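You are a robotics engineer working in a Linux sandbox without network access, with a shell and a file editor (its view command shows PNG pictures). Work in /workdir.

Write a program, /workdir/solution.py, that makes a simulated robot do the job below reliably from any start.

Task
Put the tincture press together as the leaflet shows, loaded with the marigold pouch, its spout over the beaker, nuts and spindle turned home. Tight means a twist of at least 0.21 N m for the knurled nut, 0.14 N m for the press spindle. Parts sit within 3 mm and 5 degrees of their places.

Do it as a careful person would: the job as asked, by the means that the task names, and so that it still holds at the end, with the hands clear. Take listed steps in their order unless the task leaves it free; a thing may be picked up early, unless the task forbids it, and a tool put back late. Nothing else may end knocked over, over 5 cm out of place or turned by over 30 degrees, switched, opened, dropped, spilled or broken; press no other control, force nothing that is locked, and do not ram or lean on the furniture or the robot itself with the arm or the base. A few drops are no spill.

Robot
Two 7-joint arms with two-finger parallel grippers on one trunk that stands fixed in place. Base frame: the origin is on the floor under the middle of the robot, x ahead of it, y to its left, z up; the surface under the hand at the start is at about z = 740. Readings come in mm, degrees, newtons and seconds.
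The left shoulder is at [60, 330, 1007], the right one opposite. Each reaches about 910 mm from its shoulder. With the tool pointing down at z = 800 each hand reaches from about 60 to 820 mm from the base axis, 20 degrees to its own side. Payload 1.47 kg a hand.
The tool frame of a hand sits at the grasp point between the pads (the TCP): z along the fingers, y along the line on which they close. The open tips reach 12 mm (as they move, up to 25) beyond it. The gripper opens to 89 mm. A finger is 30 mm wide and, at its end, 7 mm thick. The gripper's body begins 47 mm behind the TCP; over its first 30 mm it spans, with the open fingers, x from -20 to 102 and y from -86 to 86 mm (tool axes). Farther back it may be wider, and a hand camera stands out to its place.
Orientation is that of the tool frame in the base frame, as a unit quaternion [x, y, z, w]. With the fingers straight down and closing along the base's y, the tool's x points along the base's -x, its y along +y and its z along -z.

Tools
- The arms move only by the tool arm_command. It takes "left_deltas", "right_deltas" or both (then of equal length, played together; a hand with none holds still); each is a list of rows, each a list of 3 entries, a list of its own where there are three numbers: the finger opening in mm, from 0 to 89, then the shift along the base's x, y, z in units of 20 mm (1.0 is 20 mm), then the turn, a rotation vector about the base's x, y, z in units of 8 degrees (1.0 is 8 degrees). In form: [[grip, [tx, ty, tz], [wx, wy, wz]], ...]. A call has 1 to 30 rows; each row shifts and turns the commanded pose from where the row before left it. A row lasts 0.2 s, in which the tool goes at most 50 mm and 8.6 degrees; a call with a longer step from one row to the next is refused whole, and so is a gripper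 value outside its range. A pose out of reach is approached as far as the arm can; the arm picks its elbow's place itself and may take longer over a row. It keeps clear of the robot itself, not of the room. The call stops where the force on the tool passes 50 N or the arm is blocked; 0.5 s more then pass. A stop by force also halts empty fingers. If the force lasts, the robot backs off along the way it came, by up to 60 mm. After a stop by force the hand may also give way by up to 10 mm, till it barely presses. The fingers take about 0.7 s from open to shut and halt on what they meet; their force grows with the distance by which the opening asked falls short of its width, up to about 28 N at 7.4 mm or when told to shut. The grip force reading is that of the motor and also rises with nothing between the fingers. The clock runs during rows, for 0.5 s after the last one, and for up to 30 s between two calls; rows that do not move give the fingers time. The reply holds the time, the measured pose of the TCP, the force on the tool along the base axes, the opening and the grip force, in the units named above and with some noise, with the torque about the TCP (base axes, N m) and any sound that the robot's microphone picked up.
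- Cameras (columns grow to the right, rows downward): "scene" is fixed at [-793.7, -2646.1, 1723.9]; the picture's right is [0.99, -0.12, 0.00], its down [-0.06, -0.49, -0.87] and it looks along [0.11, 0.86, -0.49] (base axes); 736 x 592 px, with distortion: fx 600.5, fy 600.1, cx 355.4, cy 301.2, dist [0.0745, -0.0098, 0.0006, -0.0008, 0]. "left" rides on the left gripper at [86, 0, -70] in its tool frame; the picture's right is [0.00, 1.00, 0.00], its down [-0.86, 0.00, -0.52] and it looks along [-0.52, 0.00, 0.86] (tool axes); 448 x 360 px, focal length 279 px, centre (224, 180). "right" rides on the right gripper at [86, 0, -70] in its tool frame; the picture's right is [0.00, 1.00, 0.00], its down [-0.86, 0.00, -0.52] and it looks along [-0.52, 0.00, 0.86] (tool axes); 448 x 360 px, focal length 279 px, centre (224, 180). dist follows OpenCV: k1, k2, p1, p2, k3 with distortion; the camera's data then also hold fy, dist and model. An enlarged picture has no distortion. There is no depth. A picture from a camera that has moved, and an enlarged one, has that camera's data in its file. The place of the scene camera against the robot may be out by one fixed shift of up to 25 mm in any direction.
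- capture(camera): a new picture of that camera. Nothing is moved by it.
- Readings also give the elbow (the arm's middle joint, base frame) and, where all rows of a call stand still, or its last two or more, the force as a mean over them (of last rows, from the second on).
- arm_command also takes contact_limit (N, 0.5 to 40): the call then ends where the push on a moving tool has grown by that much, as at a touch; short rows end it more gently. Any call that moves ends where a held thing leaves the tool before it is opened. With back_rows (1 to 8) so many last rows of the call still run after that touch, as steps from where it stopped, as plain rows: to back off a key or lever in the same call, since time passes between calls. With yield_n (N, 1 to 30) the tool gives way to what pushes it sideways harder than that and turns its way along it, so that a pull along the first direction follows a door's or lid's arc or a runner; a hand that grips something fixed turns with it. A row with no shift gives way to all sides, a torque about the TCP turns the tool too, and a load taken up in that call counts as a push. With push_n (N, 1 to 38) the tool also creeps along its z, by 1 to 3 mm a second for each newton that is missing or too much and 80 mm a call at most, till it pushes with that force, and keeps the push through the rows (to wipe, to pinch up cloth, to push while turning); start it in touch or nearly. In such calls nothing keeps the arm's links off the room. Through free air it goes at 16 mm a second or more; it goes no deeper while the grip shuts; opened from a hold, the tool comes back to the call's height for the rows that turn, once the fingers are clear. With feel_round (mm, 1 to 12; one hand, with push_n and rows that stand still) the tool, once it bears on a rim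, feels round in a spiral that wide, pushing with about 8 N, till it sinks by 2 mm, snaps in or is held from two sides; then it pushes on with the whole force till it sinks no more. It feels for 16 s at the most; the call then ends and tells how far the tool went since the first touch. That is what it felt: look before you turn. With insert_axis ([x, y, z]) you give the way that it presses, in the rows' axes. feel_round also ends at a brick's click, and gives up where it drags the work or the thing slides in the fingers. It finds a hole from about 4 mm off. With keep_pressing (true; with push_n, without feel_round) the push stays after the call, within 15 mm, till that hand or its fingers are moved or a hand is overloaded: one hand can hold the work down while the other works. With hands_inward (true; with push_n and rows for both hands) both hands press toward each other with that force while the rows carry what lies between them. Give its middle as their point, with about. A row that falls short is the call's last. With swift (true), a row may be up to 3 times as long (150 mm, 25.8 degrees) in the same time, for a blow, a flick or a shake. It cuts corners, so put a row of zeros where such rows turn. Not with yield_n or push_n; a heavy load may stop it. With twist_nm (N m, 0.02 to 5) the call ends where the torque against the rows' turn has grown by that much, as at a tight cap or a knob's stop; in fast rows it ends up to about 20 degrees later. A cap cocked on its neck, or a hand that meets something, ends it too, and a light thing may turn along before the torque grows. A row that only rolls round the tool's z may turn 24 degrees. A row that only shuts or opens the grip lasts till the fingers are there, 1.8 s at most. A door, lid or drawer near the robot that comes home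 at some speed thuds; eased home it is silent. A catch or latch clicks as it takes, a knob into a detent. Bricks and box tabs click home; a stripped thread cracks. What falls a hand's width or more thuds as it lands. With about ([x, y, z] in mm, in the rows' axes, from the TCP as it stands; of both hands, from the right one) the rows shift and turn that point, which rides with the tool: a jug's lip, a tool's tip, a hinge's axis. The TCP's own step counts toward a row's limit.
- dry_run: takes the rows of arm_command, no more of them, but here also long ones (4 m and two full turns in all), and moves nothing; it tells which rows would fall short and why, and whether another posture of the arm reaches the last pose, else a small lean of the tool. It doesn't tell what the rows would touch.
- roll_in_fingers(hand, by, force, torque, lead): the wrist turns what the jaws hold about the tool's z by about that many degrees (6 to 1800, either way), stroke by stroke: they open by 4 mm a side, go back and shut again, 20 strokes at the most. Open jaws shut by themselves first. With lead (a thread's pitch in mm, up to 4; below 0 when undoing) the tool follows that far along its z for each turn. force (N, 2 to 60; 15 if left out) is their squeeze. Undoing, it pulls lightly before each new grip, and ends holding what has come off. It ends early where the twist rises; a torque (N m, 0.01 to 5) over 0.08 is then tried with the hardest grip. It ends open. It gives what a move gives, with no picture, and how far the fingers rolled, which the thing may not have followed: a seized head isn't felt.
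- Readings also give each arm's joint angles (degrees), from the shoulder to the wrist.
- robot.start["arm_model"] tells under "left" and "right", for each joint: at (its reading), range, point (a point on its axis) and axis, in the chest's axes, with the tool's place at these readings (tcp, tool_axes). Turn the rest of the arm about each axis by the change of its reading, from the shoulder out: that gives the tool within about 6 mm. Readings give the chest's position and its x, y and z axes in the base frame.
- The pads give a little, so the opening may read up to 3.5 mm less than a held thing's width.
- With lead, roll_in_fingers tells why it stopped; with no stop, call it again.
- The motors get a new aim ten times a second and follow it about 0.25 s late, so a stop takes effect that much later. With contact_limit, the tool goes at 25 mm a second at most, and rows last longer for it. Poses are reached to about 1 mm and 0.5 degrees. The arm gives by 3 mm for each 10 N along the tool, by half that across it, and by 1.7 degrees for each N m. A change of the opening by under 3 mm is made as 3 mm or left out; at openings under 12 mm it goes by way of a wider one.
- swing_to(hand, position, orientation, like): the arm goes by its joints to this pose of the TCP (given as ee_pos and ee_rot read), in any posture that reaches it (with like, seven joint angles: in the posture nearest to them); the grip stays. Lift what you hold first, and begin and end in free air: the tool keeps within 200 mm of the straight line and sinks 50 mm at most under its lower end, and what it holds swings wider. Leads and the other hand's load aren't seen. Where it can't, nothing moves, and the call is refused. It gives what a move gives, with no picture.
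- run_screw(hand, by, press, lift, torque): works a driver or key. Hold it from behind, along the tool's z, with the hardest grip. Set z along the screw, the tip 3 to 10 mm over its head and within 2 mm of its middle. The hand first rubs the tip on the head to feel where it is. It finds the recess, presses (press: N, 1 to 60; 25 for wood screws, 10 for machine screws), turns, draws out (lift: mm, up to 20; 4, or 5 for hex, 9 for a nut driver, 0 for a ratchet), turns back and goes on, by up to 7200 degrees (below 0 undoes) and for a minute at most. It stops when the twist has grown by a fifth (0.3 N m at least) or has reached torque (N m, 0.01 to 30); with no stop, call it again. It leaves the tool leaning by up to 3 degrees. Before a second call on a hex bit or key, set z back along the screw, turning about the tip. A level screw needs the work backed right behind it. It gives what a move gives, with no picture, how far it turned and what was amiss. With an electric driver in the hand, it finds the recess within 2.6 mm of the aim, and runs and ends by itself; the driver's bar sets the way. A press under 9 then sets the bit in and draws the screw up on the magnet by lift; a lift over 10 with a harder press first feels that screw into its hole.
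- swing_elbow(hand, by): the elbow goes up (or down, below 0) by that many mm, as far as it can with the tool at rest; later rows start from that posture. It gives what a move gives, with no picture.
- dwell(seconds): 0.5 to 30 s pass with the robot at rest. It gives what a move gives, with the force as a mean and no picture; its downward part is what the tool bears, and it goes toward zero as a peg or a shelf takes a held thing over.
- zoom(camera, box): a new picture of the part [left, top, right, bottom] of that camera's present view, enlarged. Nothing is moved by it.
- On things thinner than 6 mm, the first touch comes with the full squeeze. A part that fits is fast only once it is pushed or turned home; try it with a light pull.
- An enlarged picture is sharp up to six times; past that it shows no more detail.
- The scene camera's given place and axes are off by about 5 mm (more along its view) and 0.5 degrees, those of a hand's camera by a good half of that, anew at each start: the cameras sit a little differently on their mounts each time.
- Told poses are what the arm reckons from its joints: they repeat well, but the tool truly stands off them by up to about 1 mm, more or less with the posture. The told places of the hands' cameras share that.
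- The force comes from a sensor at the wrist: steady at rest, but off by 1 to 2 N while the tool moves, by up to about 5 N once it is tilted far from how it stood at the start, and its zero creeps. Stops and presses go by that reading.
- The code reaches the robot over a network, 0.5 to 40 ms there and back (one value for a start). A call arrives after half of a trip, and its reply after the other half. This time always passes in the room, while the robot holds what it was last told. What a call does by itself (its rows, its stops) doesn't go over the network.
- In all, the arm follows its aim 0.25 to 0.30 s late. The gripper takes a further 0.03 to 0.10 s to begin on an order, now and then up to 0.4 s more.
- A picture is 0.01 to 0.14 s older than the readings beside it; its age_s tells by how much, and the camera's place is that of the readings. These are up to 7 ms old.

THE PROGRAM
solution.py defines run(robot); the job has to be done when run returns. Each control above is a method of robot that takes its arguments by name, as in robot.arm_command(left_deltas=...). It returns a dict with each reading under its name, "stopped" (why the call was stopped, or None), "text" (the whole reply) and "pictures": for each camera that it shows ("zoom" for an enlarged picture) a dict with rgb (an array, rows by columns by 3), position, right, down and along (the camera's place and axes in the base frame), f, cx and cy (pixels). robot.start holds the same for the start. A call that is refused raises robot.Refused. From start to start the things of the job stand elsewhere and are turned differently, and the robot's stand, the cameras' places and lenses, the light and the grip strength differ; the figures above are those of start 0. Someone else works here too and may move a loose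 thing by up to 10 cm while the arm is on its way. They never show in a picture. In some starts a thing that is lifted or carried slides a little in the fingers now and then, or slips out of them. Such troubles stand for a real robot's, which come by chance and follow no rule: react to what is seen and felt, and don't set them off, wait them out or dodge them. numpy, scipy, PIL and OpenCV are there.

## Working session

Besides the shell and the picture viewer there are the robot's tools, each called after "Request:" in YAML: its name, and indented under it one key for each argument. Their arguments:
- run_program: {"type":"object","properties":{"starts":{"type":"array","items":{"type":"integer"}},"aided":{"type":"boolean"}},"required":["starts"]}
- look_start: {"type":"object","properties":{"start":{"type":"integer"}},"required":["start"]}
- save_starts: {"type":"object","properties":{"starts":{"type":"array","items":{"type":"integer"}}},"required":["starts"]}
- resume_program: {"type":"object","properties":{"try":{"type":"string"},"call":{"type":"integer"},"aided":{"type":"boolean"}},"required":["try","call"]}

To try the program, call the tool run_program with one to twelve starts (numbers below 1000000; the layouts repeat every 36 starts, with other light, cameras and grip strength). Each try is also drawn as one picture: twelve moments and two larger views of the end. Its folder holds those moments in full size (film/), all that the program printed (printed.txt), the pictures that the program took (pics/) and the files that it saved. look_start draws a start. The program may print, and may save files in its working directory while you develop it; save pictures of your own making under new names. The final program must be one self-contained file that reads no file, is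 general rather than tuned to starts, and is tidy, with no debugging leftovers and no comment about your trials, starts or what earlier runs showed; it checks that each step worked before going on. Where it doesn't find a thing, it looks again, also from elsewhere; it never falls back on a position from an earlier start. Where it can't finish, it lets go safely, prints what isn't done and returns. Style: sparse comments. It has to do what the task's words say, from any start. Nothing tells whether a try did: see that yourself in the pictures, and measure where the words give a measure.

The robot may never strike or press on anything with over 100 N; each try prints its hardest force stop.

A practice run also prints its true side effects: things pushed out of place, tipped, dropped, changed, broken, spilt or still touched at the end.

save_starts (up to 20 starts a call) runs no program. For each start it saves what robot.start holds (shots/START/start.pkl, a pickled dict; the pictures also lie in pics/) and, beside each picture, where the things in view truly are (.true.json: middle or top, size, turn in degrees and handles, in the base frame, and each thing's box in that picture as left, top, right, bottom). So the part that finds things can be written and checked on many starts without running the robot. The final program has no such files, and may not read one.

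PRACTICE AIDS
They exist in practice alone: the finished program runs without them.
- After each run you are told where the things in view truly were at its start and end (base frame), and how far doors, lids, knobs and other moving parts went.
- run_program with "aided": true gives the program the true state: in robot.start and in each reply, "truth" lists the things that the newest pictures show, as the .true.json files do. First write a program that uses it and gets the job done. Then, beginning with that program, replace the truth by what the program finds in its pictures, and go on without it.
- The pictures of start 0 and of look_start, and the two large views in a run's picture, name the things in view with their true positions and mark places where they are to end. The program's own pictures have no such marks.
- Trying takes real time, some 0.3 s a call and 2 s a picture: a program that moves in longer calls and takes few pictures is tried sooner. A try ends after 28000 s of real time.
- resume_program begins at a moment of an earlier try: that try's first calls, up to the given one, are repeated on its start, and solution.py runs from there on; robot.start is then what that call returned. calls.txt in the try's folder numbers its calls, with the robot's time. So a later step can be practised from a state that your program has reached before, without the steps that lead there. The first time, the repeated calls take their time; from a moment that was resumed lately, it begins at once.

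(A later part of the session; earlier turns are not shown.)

```bash
cd /workdir; ls; ls src dev; wc -l src/*; cat src/h_job.py
```

```text
__pycache__
dev
pics
runs
shots
solution.py
src
start0
dev:
L.sh
ba.py
base.py
build.sh
collect.py
collect2.py
curves.py
data.py
data2.py
e1.py
e2.py
e3.py
exp.py
exp2.py
fing.pkl
fing.py
go.py
hook.py
joint.pkl
joint.py
kin.py
lay.py
lib.py
m24.pkl
mont.py
mounts.pkl
rect.py
showlog.sh
t1.py
t2.py
t3.py
t4.py
t5.py
t6.py
t7.py
tw.py
view.py

src:
a_head.py
b_shape.py
c_parts.py
d_see.py
e_arm.py
f_plan.py
g_bench.py
h_job.py
  106 src/a_head.py
  131 src/b_shape.py
  150 src/c_parts.py
  387 src/d_see.py
  168 src/e_arm.py
  132 src/f_plan.py
  133 src/g_bench.py
  332 src/h_job.py
 1539 total
# ---------------------------------------------------------------- the job

HOVER = 65


def stood_back(tool):
    """The pose from which the camera looks nearly straight down on what was under the fingers."""
    return pose(-50 * heading(yaw_of(tool))) @ tool


class Job(Bench):
    def onto(self, step):
        return next(part for part in self.press if part.kind is step.onto)

    def seat(self, step):
        return self.onto(step).place @ pose(step.seat)

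    def rise(self, step):
        """How far above its seat a part is brought in."""
        return max(step.depth + 25, TABLE + ROD_TOP + 20 - self.seat(step)[2, 3])

    def guides(self, step):
        """The parts that lead the step's part to its seat."""
        if step.onto is not BASE or step.kind is BEAKER:
            return [self.onto(step)]
        return [rod for rod in self.press[1:3] if length((rod.place - self.seat(step))[:2, 3]) < 100]

    def plan(self, step):
        """The part to take and how to carry it to its seat, or to a place from which it can be carried there."""
        kind, options = step.kind, []
        for part in [part for part in self.loose if part.kind is kind]:
            prisms = self.prisms(but=part)
            source = Station(self.arms, kind, part.place, prisms, opening_for(kind), kind.lift)
            target = Station(self.arms, kind, self.seat(step), prisms, kind.width + 9, self.rise(step))
            options.append((best_carry(self.arms, kind, source, target), part, source, target))
        if not options:
            raise Lost(f"no {kind.name} was found")
        carry, part, source, target = min(options, key=lambda option: option[0].cost)
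        direct, cheapest = True, carry.cost
        if cheapest > 120 and not kind.rack:
            for between in self.free_stations(part):
                first, second = best_carry(self.arms, kind, source, between), best_carry(self.arms, kind, between, target)
                if first.cost + second.cost + 40 < cheapest:
                    carry, direct, cheapest = first, False, first.cost + second.cost + 40
        log("PLAN", kind.name, "direct" if direct else "RELAY", cheapest, carry.arm.hand, tool_angles(carry.source @ carry.hold), tool_angles(carry.target @ carry.hold), carry.source[:3, 3], carry.target[:3, 3])  # DEV
        if np.isinf(cheapest):
            raise Trouble(f"no arm can bring the {kind.name} to its place")
        return part, carry, direct

    def free_stations(self, part):
        """Places on the bare table where the part could stand."""
        kind, prisms, underside = part.kind, self.prisms(but=part), part.shape.underside()
        spots = self.free_table[self.free_table[:, 3] > length(underside[:, :2]).max() + 15, :3]
        places = pose(spots[np.argsort(length(spots - (part.at + self.press[0].at) / 2 + (100, 0, 0)))])[:, None] @ spin(np.arange(0, kind.period or 1, 45))
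        balls = (np.column_stack([apply(place, underside), np.zeros(len(underside))]) for place in places.reshape(-1, 4, 4))
        free = (place for place, points in zip(places.reshape(-1, 4, 4), balls) if gaps(points, prisms).min() > 25)
        return [Station(self.arms, kind, place, prisms, opening_for(kind), kind.lift) for place in itertools.islice(free, 0, 240, 3)]

    def look_at_seat(self, arm, step):
        """Close pictures of where the part goes in."""
        entry = raised(self.seat(step), step.depth)
        marks, radius = (RODS, 12) if step.kind in (PAN, BAR) else ([(0, 0)], max(step.kind.radius + 6, 16))
        return [arm.close_up(apply(entry, grid((x - radius, x + radius), (y - radius, y + radius), (-20, 10)))) for x, y in marks]

    def measure_seat(self, step, carry):
        """Goes through the carry's last stretch with the hand empty; returns the seat as that hand sees it."""
        arm, frame, base = carry.arm, self.press[:3], self.press[0].place
        turn = inverse(self.seat(step)) @ carry.target
        self.go(arm, stood_back(raised(carry.target, self.rise(step)) @ carry.hold), afresh=True)
        arm.grip(step.kind.width + 9)
        whole, pictures = arm.capture(), self.look_at_seat(arm, step)
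        score = locate(frame, [whole, *pictures], self.parts(), 3, 1)
        log("frame", score, vec(inverse(base) @ frame[0].place)); [keep(p, "far", self.press) for p in (whole, *pictures)]  # DEV
        for part in self.press[3:]:
            part.place = frame[0].place @ inverse(base) @ part.place
        if score < 0.2:
            raise Lost("the press is not where it was")
        self.go(arm, raised(self.seat(step) @ turn, step.depth + 25) @ carry.hold)
        pictures += self.look_at_seat(arm, step)
        guides = self.guides(step)
        seen = [Part(guide.kind, guide.place) for guide in guides]
        others = [part for part in self.parts() if part not in guides]
        score = locate(seen, pictures, others, sag=1)
        seat = seen[0].place @ inverse(guides[0].place) @ self.seat(step) @ turn
        log("seat", score, vec(inverse(self.seat(step)) @ seat @ inverse(turn)), seat[:3, 3], off(seen[0])); [keep(p, "seat", seen + others) for p in pictures]  # DEV
        if score < 0.2:
            raise Lost(f"the seat of the {step.kind.name} is not where it was")
        return seat

    def take(self, arm, part, hold):
        """Grips the part and lifts it; False if it stands so far off that the hold should be chosen anew."""
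        kind, others, planned = part.kind, self.parts(but=part), part.at
        self.go(arm, raised(part.place @ hold, HOVER), afresh=True)
        arm.grip(opening_for(kind))
        pictures = [arm.close_up(part.outline(12))]
        score = locate([part], pictures, others, 9)
        log("hover", kind.name, score, part.at - planned, off(part)); keep(pictures[0], "hover", part)  # DEV
        if score < 0.3:
            raise Lost(f"the {kind.name} is not where it was")
        if length(part.at - planned) > 7:
            return False
        arm.move([raised(part.place @ hold, 45)])
        if arm.probe(-45, 3.5, (0, 3)):
            raise Lost(f"something is in the way at the {kind.name}")
        pictures.append(arm.close_up(part.outline(5)))
        seen = Part(kind, part.place)
        score = locate([seen], pictures[1:], others, 3)
        log("low", score, seen.at - part.at, off(seen)); keep(pictures[1], "low", seen)  # DEV
        if score < 0.25 or length(seen.at - part.at) > 3:
            raise Lost(f"the {kind.name} is not where it was")
        refine([part], pictures, others, (1, 1, 1, 0, 0, bool(kind.period)), (1.5, 1, 0.6, 0.5))
        arm.grip(kind.width - 8)
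        grasp = inverse(hold)
        grasp[::2, 3] = apply(inverse(arm.tool), part.at)[::2]
        log("grip", arm.gap, arm.force, "grasp", (grasp - inverse(hold))[:3, 3], "y", apply(inverse(arm.tool), part.at)[1] - grasp[1, 3])  # DEV
        if not arm.holds(kind):
            arm.grip(opening_for(kind))
            raise Lost(f"the fingers missed the {kind.name}")
        self.loose.remove(part)
        arm.load, arm.grasp, arm.source = part, grasp, part.place
        if arm.probe(kind.lift, 12):
            raise Trouble(f"the {kind.name} is stuck")
        self.check_load(arm)
        return True

    def check_load(self, arm):
        if locate_load(arm, [arm.close_up(arm.load.outline(8))]) < 0.25:
            raise Trouble(f"the {arm.load.kind.name} sits askew in the fingers")

    def let_go(self, arm):
        part, arm.load = arm.load, None
        arm.grip(part.kind.width + (15 if part.kind is PAN else 9))
        return part

    def set_down(self, arm, place):
        """Stands the load on the table or in its rack."""
        kind = arm.load.kind
        self.go(arm, raised(place, kind.lift) @ inverse(arm.grasp))
        locate_load(arm, [arm.close_up(arm.load.outline(8))])
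        if kind.rack:
            self.insert(arm, place, kind.rack.prisms(place)[:, -1].max() - place[2, 3])
        else:
            arm.move([raised(place, 25) @ inverse(arm.grasp)])
            arm.probe(-31, 3, (0, 12))
        part = self.let_go(arm)
        part.place = place
        self.loose.append(part)
        arm.move([raised(arm.aim, 45)])

    def mount(self, arm, step, seat):
        """Carries the load to the press and brings it down on its seat."""
        def over_seat(height):
            return raised(seat, height) @ inverse(arm.grasp)

        self.go(arm, stood_back(over_seat(self.rise(step))))
        frame = [Part(part.kind, part.place) for part in self.press[:3]]
        whole = arm.capture()
        score = locate(frame, [whole], self.press[3:] + self.loose, 3)
        log("still", score, vec(inverse(self.press[0].place) @ frame[0].place)); keep(whole, "still", frame + self.press[3:])  # DEV
        if score < 0.15:
            raise Lost("the press is not where it was")
        self.check_load(arm)
        self.go(arm, over_seat(self.rise(step)))
        if self.rise(step) > step.depth + 25:
            if arm.probe(step.depth + 25 - self.rise(step), 5):
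                raise Trouble(f"something is in the way of the {step.kind.name}")
            self.check_load(arm)
        self.insert(arm, seat, step.depth)

    def insert(self, arm, seat, depth):
        """Lowers the load to the seat; it gives way where it rubs, and feels round where it stands on a rim."""
        def height():
            return arm.load.at[2] - seat[2, 3]

        def hover(offset):
            arm.settle(pose((*offset, depth + 5)) @ seat @ inverse(arm.grasp), apply(arm.grasp, (0, 0, 0)))

        taps = iter(sorted((tap for tap in grid(span(3, 1), span(3, 1)) if tap.sum() % 2 == 0), key=length)[1:21])
        hover((0, 0))
        free, limit, given = arm.force, 3.0, np.zeros(3)
        log("  entry", vec(inverse(raised(seat, depth + 5)) @ arm.load.place), off(arm.load))  # DEV
        for _ in range(30):
            touched = arm.probe(-height() - 3, limit, (max(height() - depth + 4, 2), 7))
            log("  down", touched, height(), arm.force - free, (arm.load.at - seat[:3, 3])[:2])  # DEV
            if height() < min(4, depth / 2):
                return
            before = height()
            arm.play([raised(arm.aim, -1)] * 3)
            push = arm.force - free
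            log("  stall", height(), push, arm.torque)  # DEV
            if length(push[:2]) > max(1.2, 0.5 * push[2]) and length(given) < 3:
                way = np.round(unit(push * (1, 1, 0)))
                given += way
                arm.play([pose(way + UP) @ arm.aim] * 2)
            elif push[2] > 0.8 and before > depth - 2.5:
                tap, given = next(taps, None), np.zeros(3)
                if tap is None:
                    break
                arm.move([raised(arm.aim, 5)])
                hover(tap)
            elif push[2] > 0.8:
                limit = min(limit + 1.5, 9)
                arm.play([raised(arm.aim, 2)] * 2)
        raise Trouble(f"the {arm.load.kind.name} did not go down to its seat")

    def leave(self, arm, step, seat):
        """Opens, rises and checks that the part sits where it should."""
        part = self.let_go(arm)
        home = raised(seat, -step.sink * (not step.pitch))
        arm.move(list(arm.within_reach(np.array([raised(arm.aim, height) for height in (30, HOVER)]))))
        part.place = home
        pictures = [arm.close_up(part.outline(8))]
        score = locate([part], pictures, self.parts(), 3)
        log("LEFT", part.kind.name, score, vec(inverse(home) @ part.place), off(part)); keep(pictures[0], "left", [part, *self.press])  # DEV
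        if score < 0.3 or length(part.at - home[:3, 3]) > 3.5:
            raise Lost(f"the {part.kind.name} does not sit in its place")
        self.press.append(part)

    def fit(self, step):
        """Puts the step's part in its place."""
        if step.onto is HEAD:
            self.find_head()
        for _ in range(6):
            part, carry, direct = self.plan(step)
            seat = self.measure_seat(step, carry) if direct else None
            part.place = carry.source
            if not self.take(carry.arm, part, carry.hold):
                continue
            if direct:
                self.mount(carry.arm, step, seat)
                return self.leave(carry.arm, step, seat)
            self.set_down(carry.arm, carry.target)
        raise Trouble(f"the {step.kind.name} could not be taken")

    def screw(self, step):
        """Turns the part that was fitted last clockwise, stroke by stroke, till it is tight."""
        part, kind, home = self.press[-1], step.kind, self.seat(step)[2, 3] - step.sink
        arm, start, sweep = best_stroke(self.arms, Part(kind, pose((*part.at[:2], home))), self.prisms(but=part))
        hold = pose((*-part.at[:2], -home)) @ start
        self.go(arm, raised(pose(part.at) @ hold, 35), afresh=True)
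        arm.grip(kind.width + 10)
        pictures = [arm.close_up(part.outline(8))]
        score = locate([part], pictures, self.parts(), 3)
        log("SCREW", arm.hand, tool_angles(start), sweep, score, part.at, off(part)); keep(pictures[0], "screw", self.press)  # DEV
        pivot = part.at.copy()
        arm.move([raised(pose(pivot) @ hold, 30)])
        if arm.probe(-30, 4):
            raise Trouble(f"the fingers can't get round the {kind.name}")
        to_go = step.sink / step.pitch * 360
        feeling = 0
        for _ in range(60):
            free_force, free_torque = arm.force, arm.torque
            arm.grip(kind.width - 8)
            if not arm.holds(kind):
                raise Trouble(f"the fingers missed the {kind.name}")
            angle, slack = 0.0, np.zeros(3)
            while True:
                push = arm.force - free_force
                twist = (arm.torque - free_torque + np.cross(arm.tool[:3, 3] - pivot, push) / 1000)[2]
                log("  turn", to_go, angle, wrap(yaw_of(start) - yaw_of(arm.tool)), push, round(twist, 3), pivot[:2], arm.tool[2, 3], bool(arm.stopped))  # DEV
                if feeling and twist > 1.4 * step.tight:
                    arm.grip(kind.width + 10)
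                    part.place = pose((*pivot[:2], home), yaw_of(part.place) * UP)
                    arm.move([raised(arm.aim, 35)])
                    return
                ahead, across = heading(yaw_of(arm.aim)), heading(yaw_of(arm.aim) + 90)
                if not feeling:
                    pivot += 0.08 * (push @ across) * across
                    slack += apply(spin(angle), 0.08 * (push @ ahead) * ahead)
                rate = 0.6 if feeling else 8 if to_go > 200 else 1.2
                angles = np.arange(angle, min(angle + (0.6 if feeling else 72 if rate > 2 else 36), sweep) + 0.1, rate)[1:]
                if not len(angles):
                    break
                heights = home + np.maximum(to_go - (angles - angle), 0) * step.pitch / 360
                poses = [pose((*pivot[:2], z), -a * UP) @ pose(slack) @ hold for a, z in zip(angles, heights)]
                if feeling:
                    arm.play(poses * 3)
                    feeling -= twist < 0.1
                elif not arm.play(poses, twist_nm=0.1):
                    feeling = 6
                reached = angle + wrap(yaw_of(start) - angle - yaw_of(arm.aim))
                to_go, angle = to_go - (reached - angle), reached
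            arm.grip(kind.width + 10)
            z = home + max(to_go, 0) * step.pitch / 360
            arm.move([pose((*pivot[:2], z), -a * UP) @ hold for a in np.linspace(angle, 0, 2 + int(angle / 8.3))[1:]])
            if to_go < -1500:
                break
        raise Trouble(f"the {kind.name} does not get tight")

    def find_head(self):
        """Measures how the square on top of the spindle is turned."""
        self.press = [part for part in self.press if part.kind is not HEAD]
        spindle = next(part for part in self.press if part.kind is SPINDLE)
        head, arm, pictures = Part(HEAD, raised(spindle.place, 99)), min(self.arms, key=lambda arm: arm.aim[2, 3]), []
        out = bearing(head.at - arm.shoulder)
        for yaw in (out - 70, out + 70):
            self.go(arm, tool_pose(head.at + 75 * UP - 25 * heading(yaw), yaw, 15))
            pictures.append(arm.close_up(head.outline(12)))
        locate([spindle], pictures, self.parts(), sag=1)
        head.place = raised(spindle.place, 99)
        face(head, pictures, 0.4)
        refine([head], pictures, self.parts(), (0.3, 0.3, 0.3, 0, 0, 3), (0.8, 0.5, 0.4))
        log("HEAD", rating([head], pictures, self.parts()), yaw_of(head.place), off(spindle)); [keep(p, "head", [spindle, head]) for p in pictures]  # DEV
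        self.press.append(head)

    def withdraw(self, arm):
        """Frees a hand: it rises slowly till it is clear, and puts back what it holds."""
        if not arm.load:
            arm.grip(max(arm.opening, arm.gap + 8 * (arm.opening < arm.gap - 1)))
        lowest = arm.load.at[2] if arm.load else arm.tool[2, 3] - 25
        at_press = length((arm.tool[:3, 3] - self.press[0].at)[:2]) < 130
        if arm.probe(max(0, (TABLE + ROD_TOP + 20 if at_press else TABLE + 60) - lowest), 12) and arm.load:
            self.loose.append(self.let_go(arm))
            return self.withdraw(arm)
        if arm.load:
            self.set_down(arm, arm.source)

    def persist(self, action, step):
        """Does the action; after trouble it frees the hands, looks anew if need be, and begins again."""
        trouble = None
        for _ in range(6):
            try:
                if trouble:
                    for arm in self.arms:
                        self.withdraw(arm)
                    if isinstance(trouble, Lost):
                        self.survey()
                return action(step)
            except (Trouble, self.robot.Refused) as new:
                log("TROUBLE", repr(new), [(t["name"], t["centre"], t["tilt"]) for t in self.robot.truth or [] if step.kind.name in t["name"]])  # DEV
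                trouble = new
        raise trouble
```

```bash
cd /workdir; cat src/e_arm.py src/g_bench.py
```

```text
# ---------------------------------------------------------------- the arms

REACH = 644  # from the shoulder to the wrist


class Arm:
    def __init__(self, robot, hand):
        self.robot, self.hand = robot, hand
        self.side = 1 if hand == "left" else -1
        self.shoulder = np.add(robot.start["chest position"], robot.start["arm_model"][hand]["point"][1])
        self.mount, self.table_tint = np.eye(4), np.zeros(2)
        self.opening, self.load, self.grasp, self.source = 89.0, None, None, None
        self.rest = tool_pose((340, 410 * self.side, 1130), 0, 20)
        self.read(robot.start)
        self.aim = self.tool
        first = robot.start["pictures"][hand]
        self.camera, self.focal = inverse(self.tool) @ told_camera(first), first["f"]
        self.frame = np.array(first["rgb"].shape[1::-1])

    def read(self, reply):
        self.tool = pose(reply[self.hand + "_ee_pos"], Rotation.from_quat(reply[self.hand + "_ee_rot"]).as_rotvec(degrees=True))
        self.force = np.array(reply.get(self.hand + "_mean force", reply[self.hand + "_contact_force"]))
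        self.torque = np.array(reply[self.hand + "_wrist_torque"])
        self.gap, self.joints, self.stopped = reply[self.hand + "_finger_gap"], reply[self.hand + "_joint angles"], reply["stopped"]
        if self.load:
            self.load.place = self.tool @ self.grasp

    def rows(self, poses):
        """The rows that lead through the poses, in the tenths of a mm that the arm counts in."""
        shifts = np.diff(np.round([T[:3, 3] for T in poses], 1), axis=0) / 20
        return [[self.opening, shift.tolist(), (turn_between(*pair) / 8).tolist()]
                for shift, pair in zip(shifts, itertools.pairwise(poses))]

    def play(self, poses, **options):
        """Commands these poses one after the other; False if the arm stopped on the way."""
        aims = [self.aim]
        for T in poses:
            last = aims[-1]
            shift, turn = (T - last)[:3, 3], turn_between(last, T)
            count = int(max(length(shift) / 48, length(turn) / 8.4)) + 1
            aims += [pose(k / count * shift) @ turned(last, k / count * turn, last[:3, 3]) for k in range(1, count + 1)]
        rows = self.rows(aims)
        for first in range(0, len(rows), 30):
            self.read(self.robot.arm_command(**{self.hand + "_deltas": rows[first:first + 30]}, **options))
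            if self.stopped:
                self.aim = self.tool
                if "row's line" in self.stopped:
                    way = unit((aims[-1] - aims[0])[:3, 3])
                    self.aim = pose(way * (way @ (self.tool - aims[0])[:3, 3])) @ aims[0]
                break
        else:
            self.aim = aims[-1]
        if self.load and not self.holds(self.load.kind):
            part, self.load = self.load, None
            raise Lost(f"the {part.kind.name} slipped from the fingers")
        return not self.stopped

    def can_follow(self, poses):
        rows = self.rows([self.aim, *poses[::-1][::1 + len(poses) // 30][::-1]])
        reply = self.robot.dry_run(**{self.hand + "_deltas": rows})
        log("DRY", reply["text"]) if "fall short" in reply["text"] else None  # DEV
        return "fall short" not in reply["text"]

    def move(self, poses):
        """Goes through poses that should be free, and comes to rest."""
        arrived = self.play([*poses, poses[-1]])
        miss, twist = (self.tool - self.aim)[:3, 3], turn_between(self.aim, self.tool)
        log("MISS", miss, twist) if length(miss) > 1.6 or length(twist) > 0.9 else None  # DEV
        # The tool moves in steps of 1 mm and 0.6 degrees; a miss of more than half a step means that the aim is off.
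        self.aim = pose(miss - np.clip(miss, -0.6, 0.6)) @ turned(self.aim, twist - np.clip(twist, -0.35, 0.35), self.aim[:3, 3])
        if not arrived or length(miss) > 5:
            raise Trouble(f"the {self.hand} arm was stopped on its way")

    def settle(self, T, point):
        """Goes to T, and then by whole steps till this point of the tool frame is as near its place as it can be."""
        self.move([T])
        for _ in range(3):
            miss = apply(T, point) - apply(self.tool, point)
            self.move([pose(np.round(miss)) @ self.tool])
            if np.abs(apply(T, point) - apply(self.tool, point))[:2].max() < 0.65:
                return

    def probe(self, rise, limit, gently=(0, 0)):
        """Goes up or down till it feels limit newtons, at a creep over so many mm at the start and the end; True at a touch."""
        steps, distance = [0.0], abs(rise)
        while steps[-1] < distance:
            creep = steps[-1] < gently[0] or steps[-1] >= distance - gently[1]
            steps.append(min(steps[-1] + 1, distance) if creep else min(steps[-1] + 4.5, distance - gently[1]))
        if distance < 0.5 or self.play([raised(self.aim, np.sign(rise) * step) for step in steps[1:]], contact_limit=limit):
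            return False
        if "as much as was asked" not in self.stopped:
            raise Trouble(f"the {self.hand} arm was stopped on its way")
        return True

    def grip(self, opening):
        self.opening = float(np.clip(opening, 0, 89))
        self.play([self.aim])

    def holds(self, kind):
        return abs(self.gap - kind.width) < 2.6

    def swing(self, T):
        """Goes to T by the joints, into the plain elbow-up posture."""
        like = [-20, -50, 8, 140, 10, 60, -10]
        orientation = Rotation.from_matrix(T[:3, :3]).as_quat().tolist()
        self.read(self.robot.swing_to(hand=self.hand, position=T[:3, 3].tolist(), orientation=orientation, like=like))
        self.aim = self.tool

    def coordinates(self, T):
        """Position, yaw, tilt and roll, with the yaw counted on from the arm's own bearing as the wrist does."""
        (yaw, tilt, roll), out = tool_angles(T), bearing(T[:3, 3] - self.shoulder)
        return np.array([*T[:3, 3], out + wrap(yaw - out), tilt, roll])

    def posture(self, tools):
        """For each pose the room left to the joints' limits (about in mm, below 0 out of reach), the wrist and the elbow."""
        tcp, z = tools[:, :3, 3], tools[:, :3, 2]
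        out = unit((tcp - 247 * z - self.shoulder) * (1, 1, 0))
        forearm = out
        for _ in range(4):
            bend = unit(forearm - z * (forearm * z).sum(1)[:, None])
            bend *= np.sign((bend * np.cross(np.cross(out, UP), z)).sum(1))[:, None]
            wrist = tcp - 247 * z - 76 * bend
            far = length(wrist - self.shoulder)
            line = (wrist - self.shoulder) / far[:, None]
            under = unit(line * line[:, 2:] - UP)
            corner = np.arccos(np.clip((far ** 2 + 351.2 ** 2 - 297.7 ** 2) / (2 * 351.2 * far), -1, 1))[:, None]
            forearm = np.cos(corner + 0.222) * line + np.sin(corner + 0.222) * under
        elbow = wrist - 351.2 * (np.cos(corner) * line + np.sin(corner) * under)
        pitch = np.degrees(np.arctan2((forearm * bend).sum(1), (forearm * z).sum(1)))
        roll = np.degrees(np.arccos(np.clip((bend * tools[:, :3, 0]).sum(1), -1, 1)))
        room = np.min([REACH - far, far - 205, 3 * (pitch - 16), 3 * (160 - roll)], 0)
        return room, wrist, elbow

    def within_reach(self, tools):
        """The poses, drawn in toward the shoulder where they are too far out."""
        for _ in range(4):
            out = self.posture(tools)[1] - self.shoulder
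            tools = pose(-unit(out * (1, 1, 0)) * np.maximum(length(out) - REACH + 5, 0)[:, None]) @ tools
        return tools

    def capture(self):
        return Picture(self.robot.capture(camera=self.hand)["pictures"][self.hand], self)

    def zoom(self, box):
        return Picture(self.robot.zoom(camera=self.hand, box=[float(v) for v in box])["pictures"]["zoom"], self)

    def close_up(self, points):
        """An enlarged picture that holds these points."""
        local = apply(inverse(self.tool @ self.camera @ self.mount), points)
        pixels = self.frame / 2 + self.focal * local[:, :2] / np.maximum(local[:, 2:], 20)
        low, high = np.clip([pixels.min(0), pixels.max(0)], 0, self.frame)
        size = self.frame * np.clip(((high - low + 10) / self.frame).max(), 1 / 6, 1)
        corner = np.clip((low + high - size) / 2, 0, self.frame - size)
        return self.zoom([*corner, *(corner + size)]) if size[0] < self.frame[0] else self.capture()

    def overview(self):
        """The whole view at twice the size, pieced together from four enlarged quarters brought to one exposure."""
        whole = self.capture()
        width, height = self.frame // 2
        corners = [(u, v) for v in (0, height) for u in (0, width)]
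        quarters = [self.zoom([u, v, u + width, v + height]).rgb for u, v in corners]
        gains = [whole.rgb[v:v + height, u:u + width].mean() / rgb.mean() for (u, v), rgb in zip(corners, quarters)]
        quarters = [(rgb * gain / max(gains)).astype(np.uint8) for rgb, gain in zip(quarters, gains)]
        whole.rgb = np.vstack([np.hstack(quarters[:2]), np.hstack(quarters[2:])])
        whole.f, whole.centre = 2 * whole.f, 2 * whole.centre + 0.5
        return whole


# ---------------------------------------------------------------- the bench

class Bench:
    """What is known of the things on the table, and how the arms get about among them."""

    def __init__(self, robot):
        self.robot = robot
        self.arms = [Arm(robot, hand) for hand in ("left", "right")]
        self.press, self.loose = [], []
        self.fixtures = np.array([block(-100, 110, -280, 280, 1080)])
        self.free_table = np.zeros((0, 4))
        self.surveys = 0

    def parts(self, but=None):
        return [part for part in self.press + self.loose if part is not but]

    def prisms(self, but=None):
        return np.vstack([self.fixtures, *(part.shape.prisms(part.place) for part in self.parts(but))])

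    def missing(self):
        wanted = collections.Counter(step.kind for step in LEAFLET)
        wanted.subtract(part.kind for part in self.parts() + [arm.load for arm in self.arms if arm.load])
        return list(wanted.elements())

    def travel(self, arm, goal):
        path = route(arm, goal, self.prisms())
        if not arm.can_follow(path):
            arm.move(route(arm, tool_pose((*arm.aim[:2, 3], 1130), *tool_angles(arm.aim)), self.prisms()))
            arm.swing(arm.rest)
            path = route(arm, goal, self.prisms())
            if not arm.can_follow(path):
                raise Trouble(f"the {arm.hand} arm can't get there")
        arm.move(path)

    def park(self, arm):
        if length((arm.aim - arm.rest)[:3, 3]) > 5:
            self.travel(arm, arm.rest)
        if abs(arm.joints[2]) > 25:
            arm.swing(arm.rest)

    def go(self, arm, goal, afresh=False):
        """Brings one hand to the goal with the other out of the way; afresh, it first undoes a twisted posture."""
        for other in self.arms:
            if other is not arm or (afresh and abs(arm.joints[2]) > 25):
                self.park(other)
        self.travel(arm, goal)

    def overviews(self):
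        """Pictures of the whole table, from somewhat different places each time."""
        shift = 45 * heading(120 * self.surveys) * (self.surveys > 0)
        self.surveys += 1
        pictures = []
        for arm in self.arms:
            for x, y in ((410, 130), (690, 130), (690, 390), (410, 390)):
                self.go(arm, tool_pose(shift + (x, y * arm.side, 1130), 0, 31))
                pictures.append(arm.overview())
            arm.table_tint = table_tint(pictures[-4:])
        return pictures

    def finger_views(self, arm):
        views = []
        for gap, boxes in ((15, [(114, 183, 334, 360)]), (45, [(114, 183, 334, 360)]), (89, [(0, 206, 192, 360), (256, 206, 448, 360)])):
            arm.grip(gap)
            views += [arm.zoom(box) for box in boxes]
        return views

    def press_views(self, arm):
        """Close pictures of the base and its rods from above, with the hand turned two ways."""
        base, views = self.press[0], []
        out = bearing(base.at - arm.shoulder)
        for yaw in (out - 60, out + 60):
            self.go(arm, tool_pose(base.at + 380 * UP - 38 * heading(yaw) - 20 * heading(out), yaw, 31))
            views.append(arm.close_up(apply(base.place, grid((-120, 56), (-104, 104), [14]))))
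            views += [arm.close_up(apply(rod.place, grid((-12, 12), (-12, 12), (170, 212)))) for rod in self.press[1:]]
        return views

    def get_ready(self):
        """Calibrates the hand cameras, finds the press and its parts, and maps what else is in the way."""
        fingers = {}
        for arm in self.arms:
            arm.move([raised(arm.aim, max(0, 1100 - arm.aim[2, 3]))])
            arm.swing(arm.rest)
        for arm in self.arms:
            arm.move([tool_pose((410, 390 * arm.side, 1130), 0, 31)])
            fingers[arm] = self.finger_views(arm)
            calibrate(arm, fingers[arm])
        while not self.press:
            if self.surveys == 3:
                raise Trouble("the press base was not found")
            pictures = self.overviews()
            self.press = take_stock([BASE], pictures, [])
        self.press += [Part(ROD, self.press[0].place @ pose((*at, 0))) for at in RODS]
        for arm in self.arms[::-1]:
            views = self.press_views(arm)
            search(self.press, views, [], flat_changes(6, 1, span(3, 1)), 1.0)
            agree = calibrate(arm, fingers[arm], self.press, views)
            log("calibrated", arm.hand, agree, vec(arm.mount), self.press[0].at, yaw_of(self.press[0].place))  # DEV
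        self.survey(pictures)
        self.map_room(pictures)

    def survey(self, pictures=None):
        self.loose = []
        for _ in range(3):
            self.loose += take_stock(self.missing(), pictures or self.overviews(), self.parts())
            if not self.missing():
                return
            pictures = None

    def map_room(self, pictures):
        """Adds the rack, the things behind the press and the side walls to the fixtures, and notes where the table is."""
        racks = [part.kind.rack.prisms(pose(part.at)) for part in self.loose if part.kind.rack]
        self.fixtures = np.vstack([self.fixtures, *racks])
        cells = plane(NEAR_CORNER, FAR_CORNER, TABLE, 5)
        bare = bare_table(cells, pictures)
        room = 5 * ndimage.distance_transform_edt(ndimage.binary_fill_holes(bare))
        self.free_table = np.dstack([cells, room])[::8, ::8].reshape(-1, 4)
        strange = ~bare & (cells[..., 0] > self.press[0].at[0] + 60)
        strange[strange] = gaps(np.column_stack([cells[strange], np.zeros(strange.sum())]), self.prisms()).min(1) > 15
        strange = ndimage.binary_opening(strange, np.ones((5, 5)))
        xs = np.where(strange, cells[..., 0], FAR_CORNER[0]).min(0)
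        fronts, ys = np.minimum.reduceat(xs, np.arange(0, len(xs), 6)), cells[0, ::6, 1]
        # A long straight front is the leaflet's, which leans back; anything else may rise sheer.
        runs = np.cumsum(np.abs(np.diff(fronts, prepend=0)) > 12)
        leans = np.bincount(runs)[runs] > 8
        blocks = [block(front + back, front + 300, y - 5, y + 30, TABLE + height)
                  for front, y, leaning in zip(fronts, ys, leans)
                  for back, height in (((0, 50), (25, 120), (60, 200), (100, 290)) if leaning else ((0, 150), (60, 290)))]
        for side in (1, -1):
            y = side * max(540, *(side * part.at[1] + 160 for part in self.parts()))
            blocks.append(block(300, 1200, y, y + side * 100, 1000))
        self.fixtures = np.vstack([self.fixtures, blocks])
```

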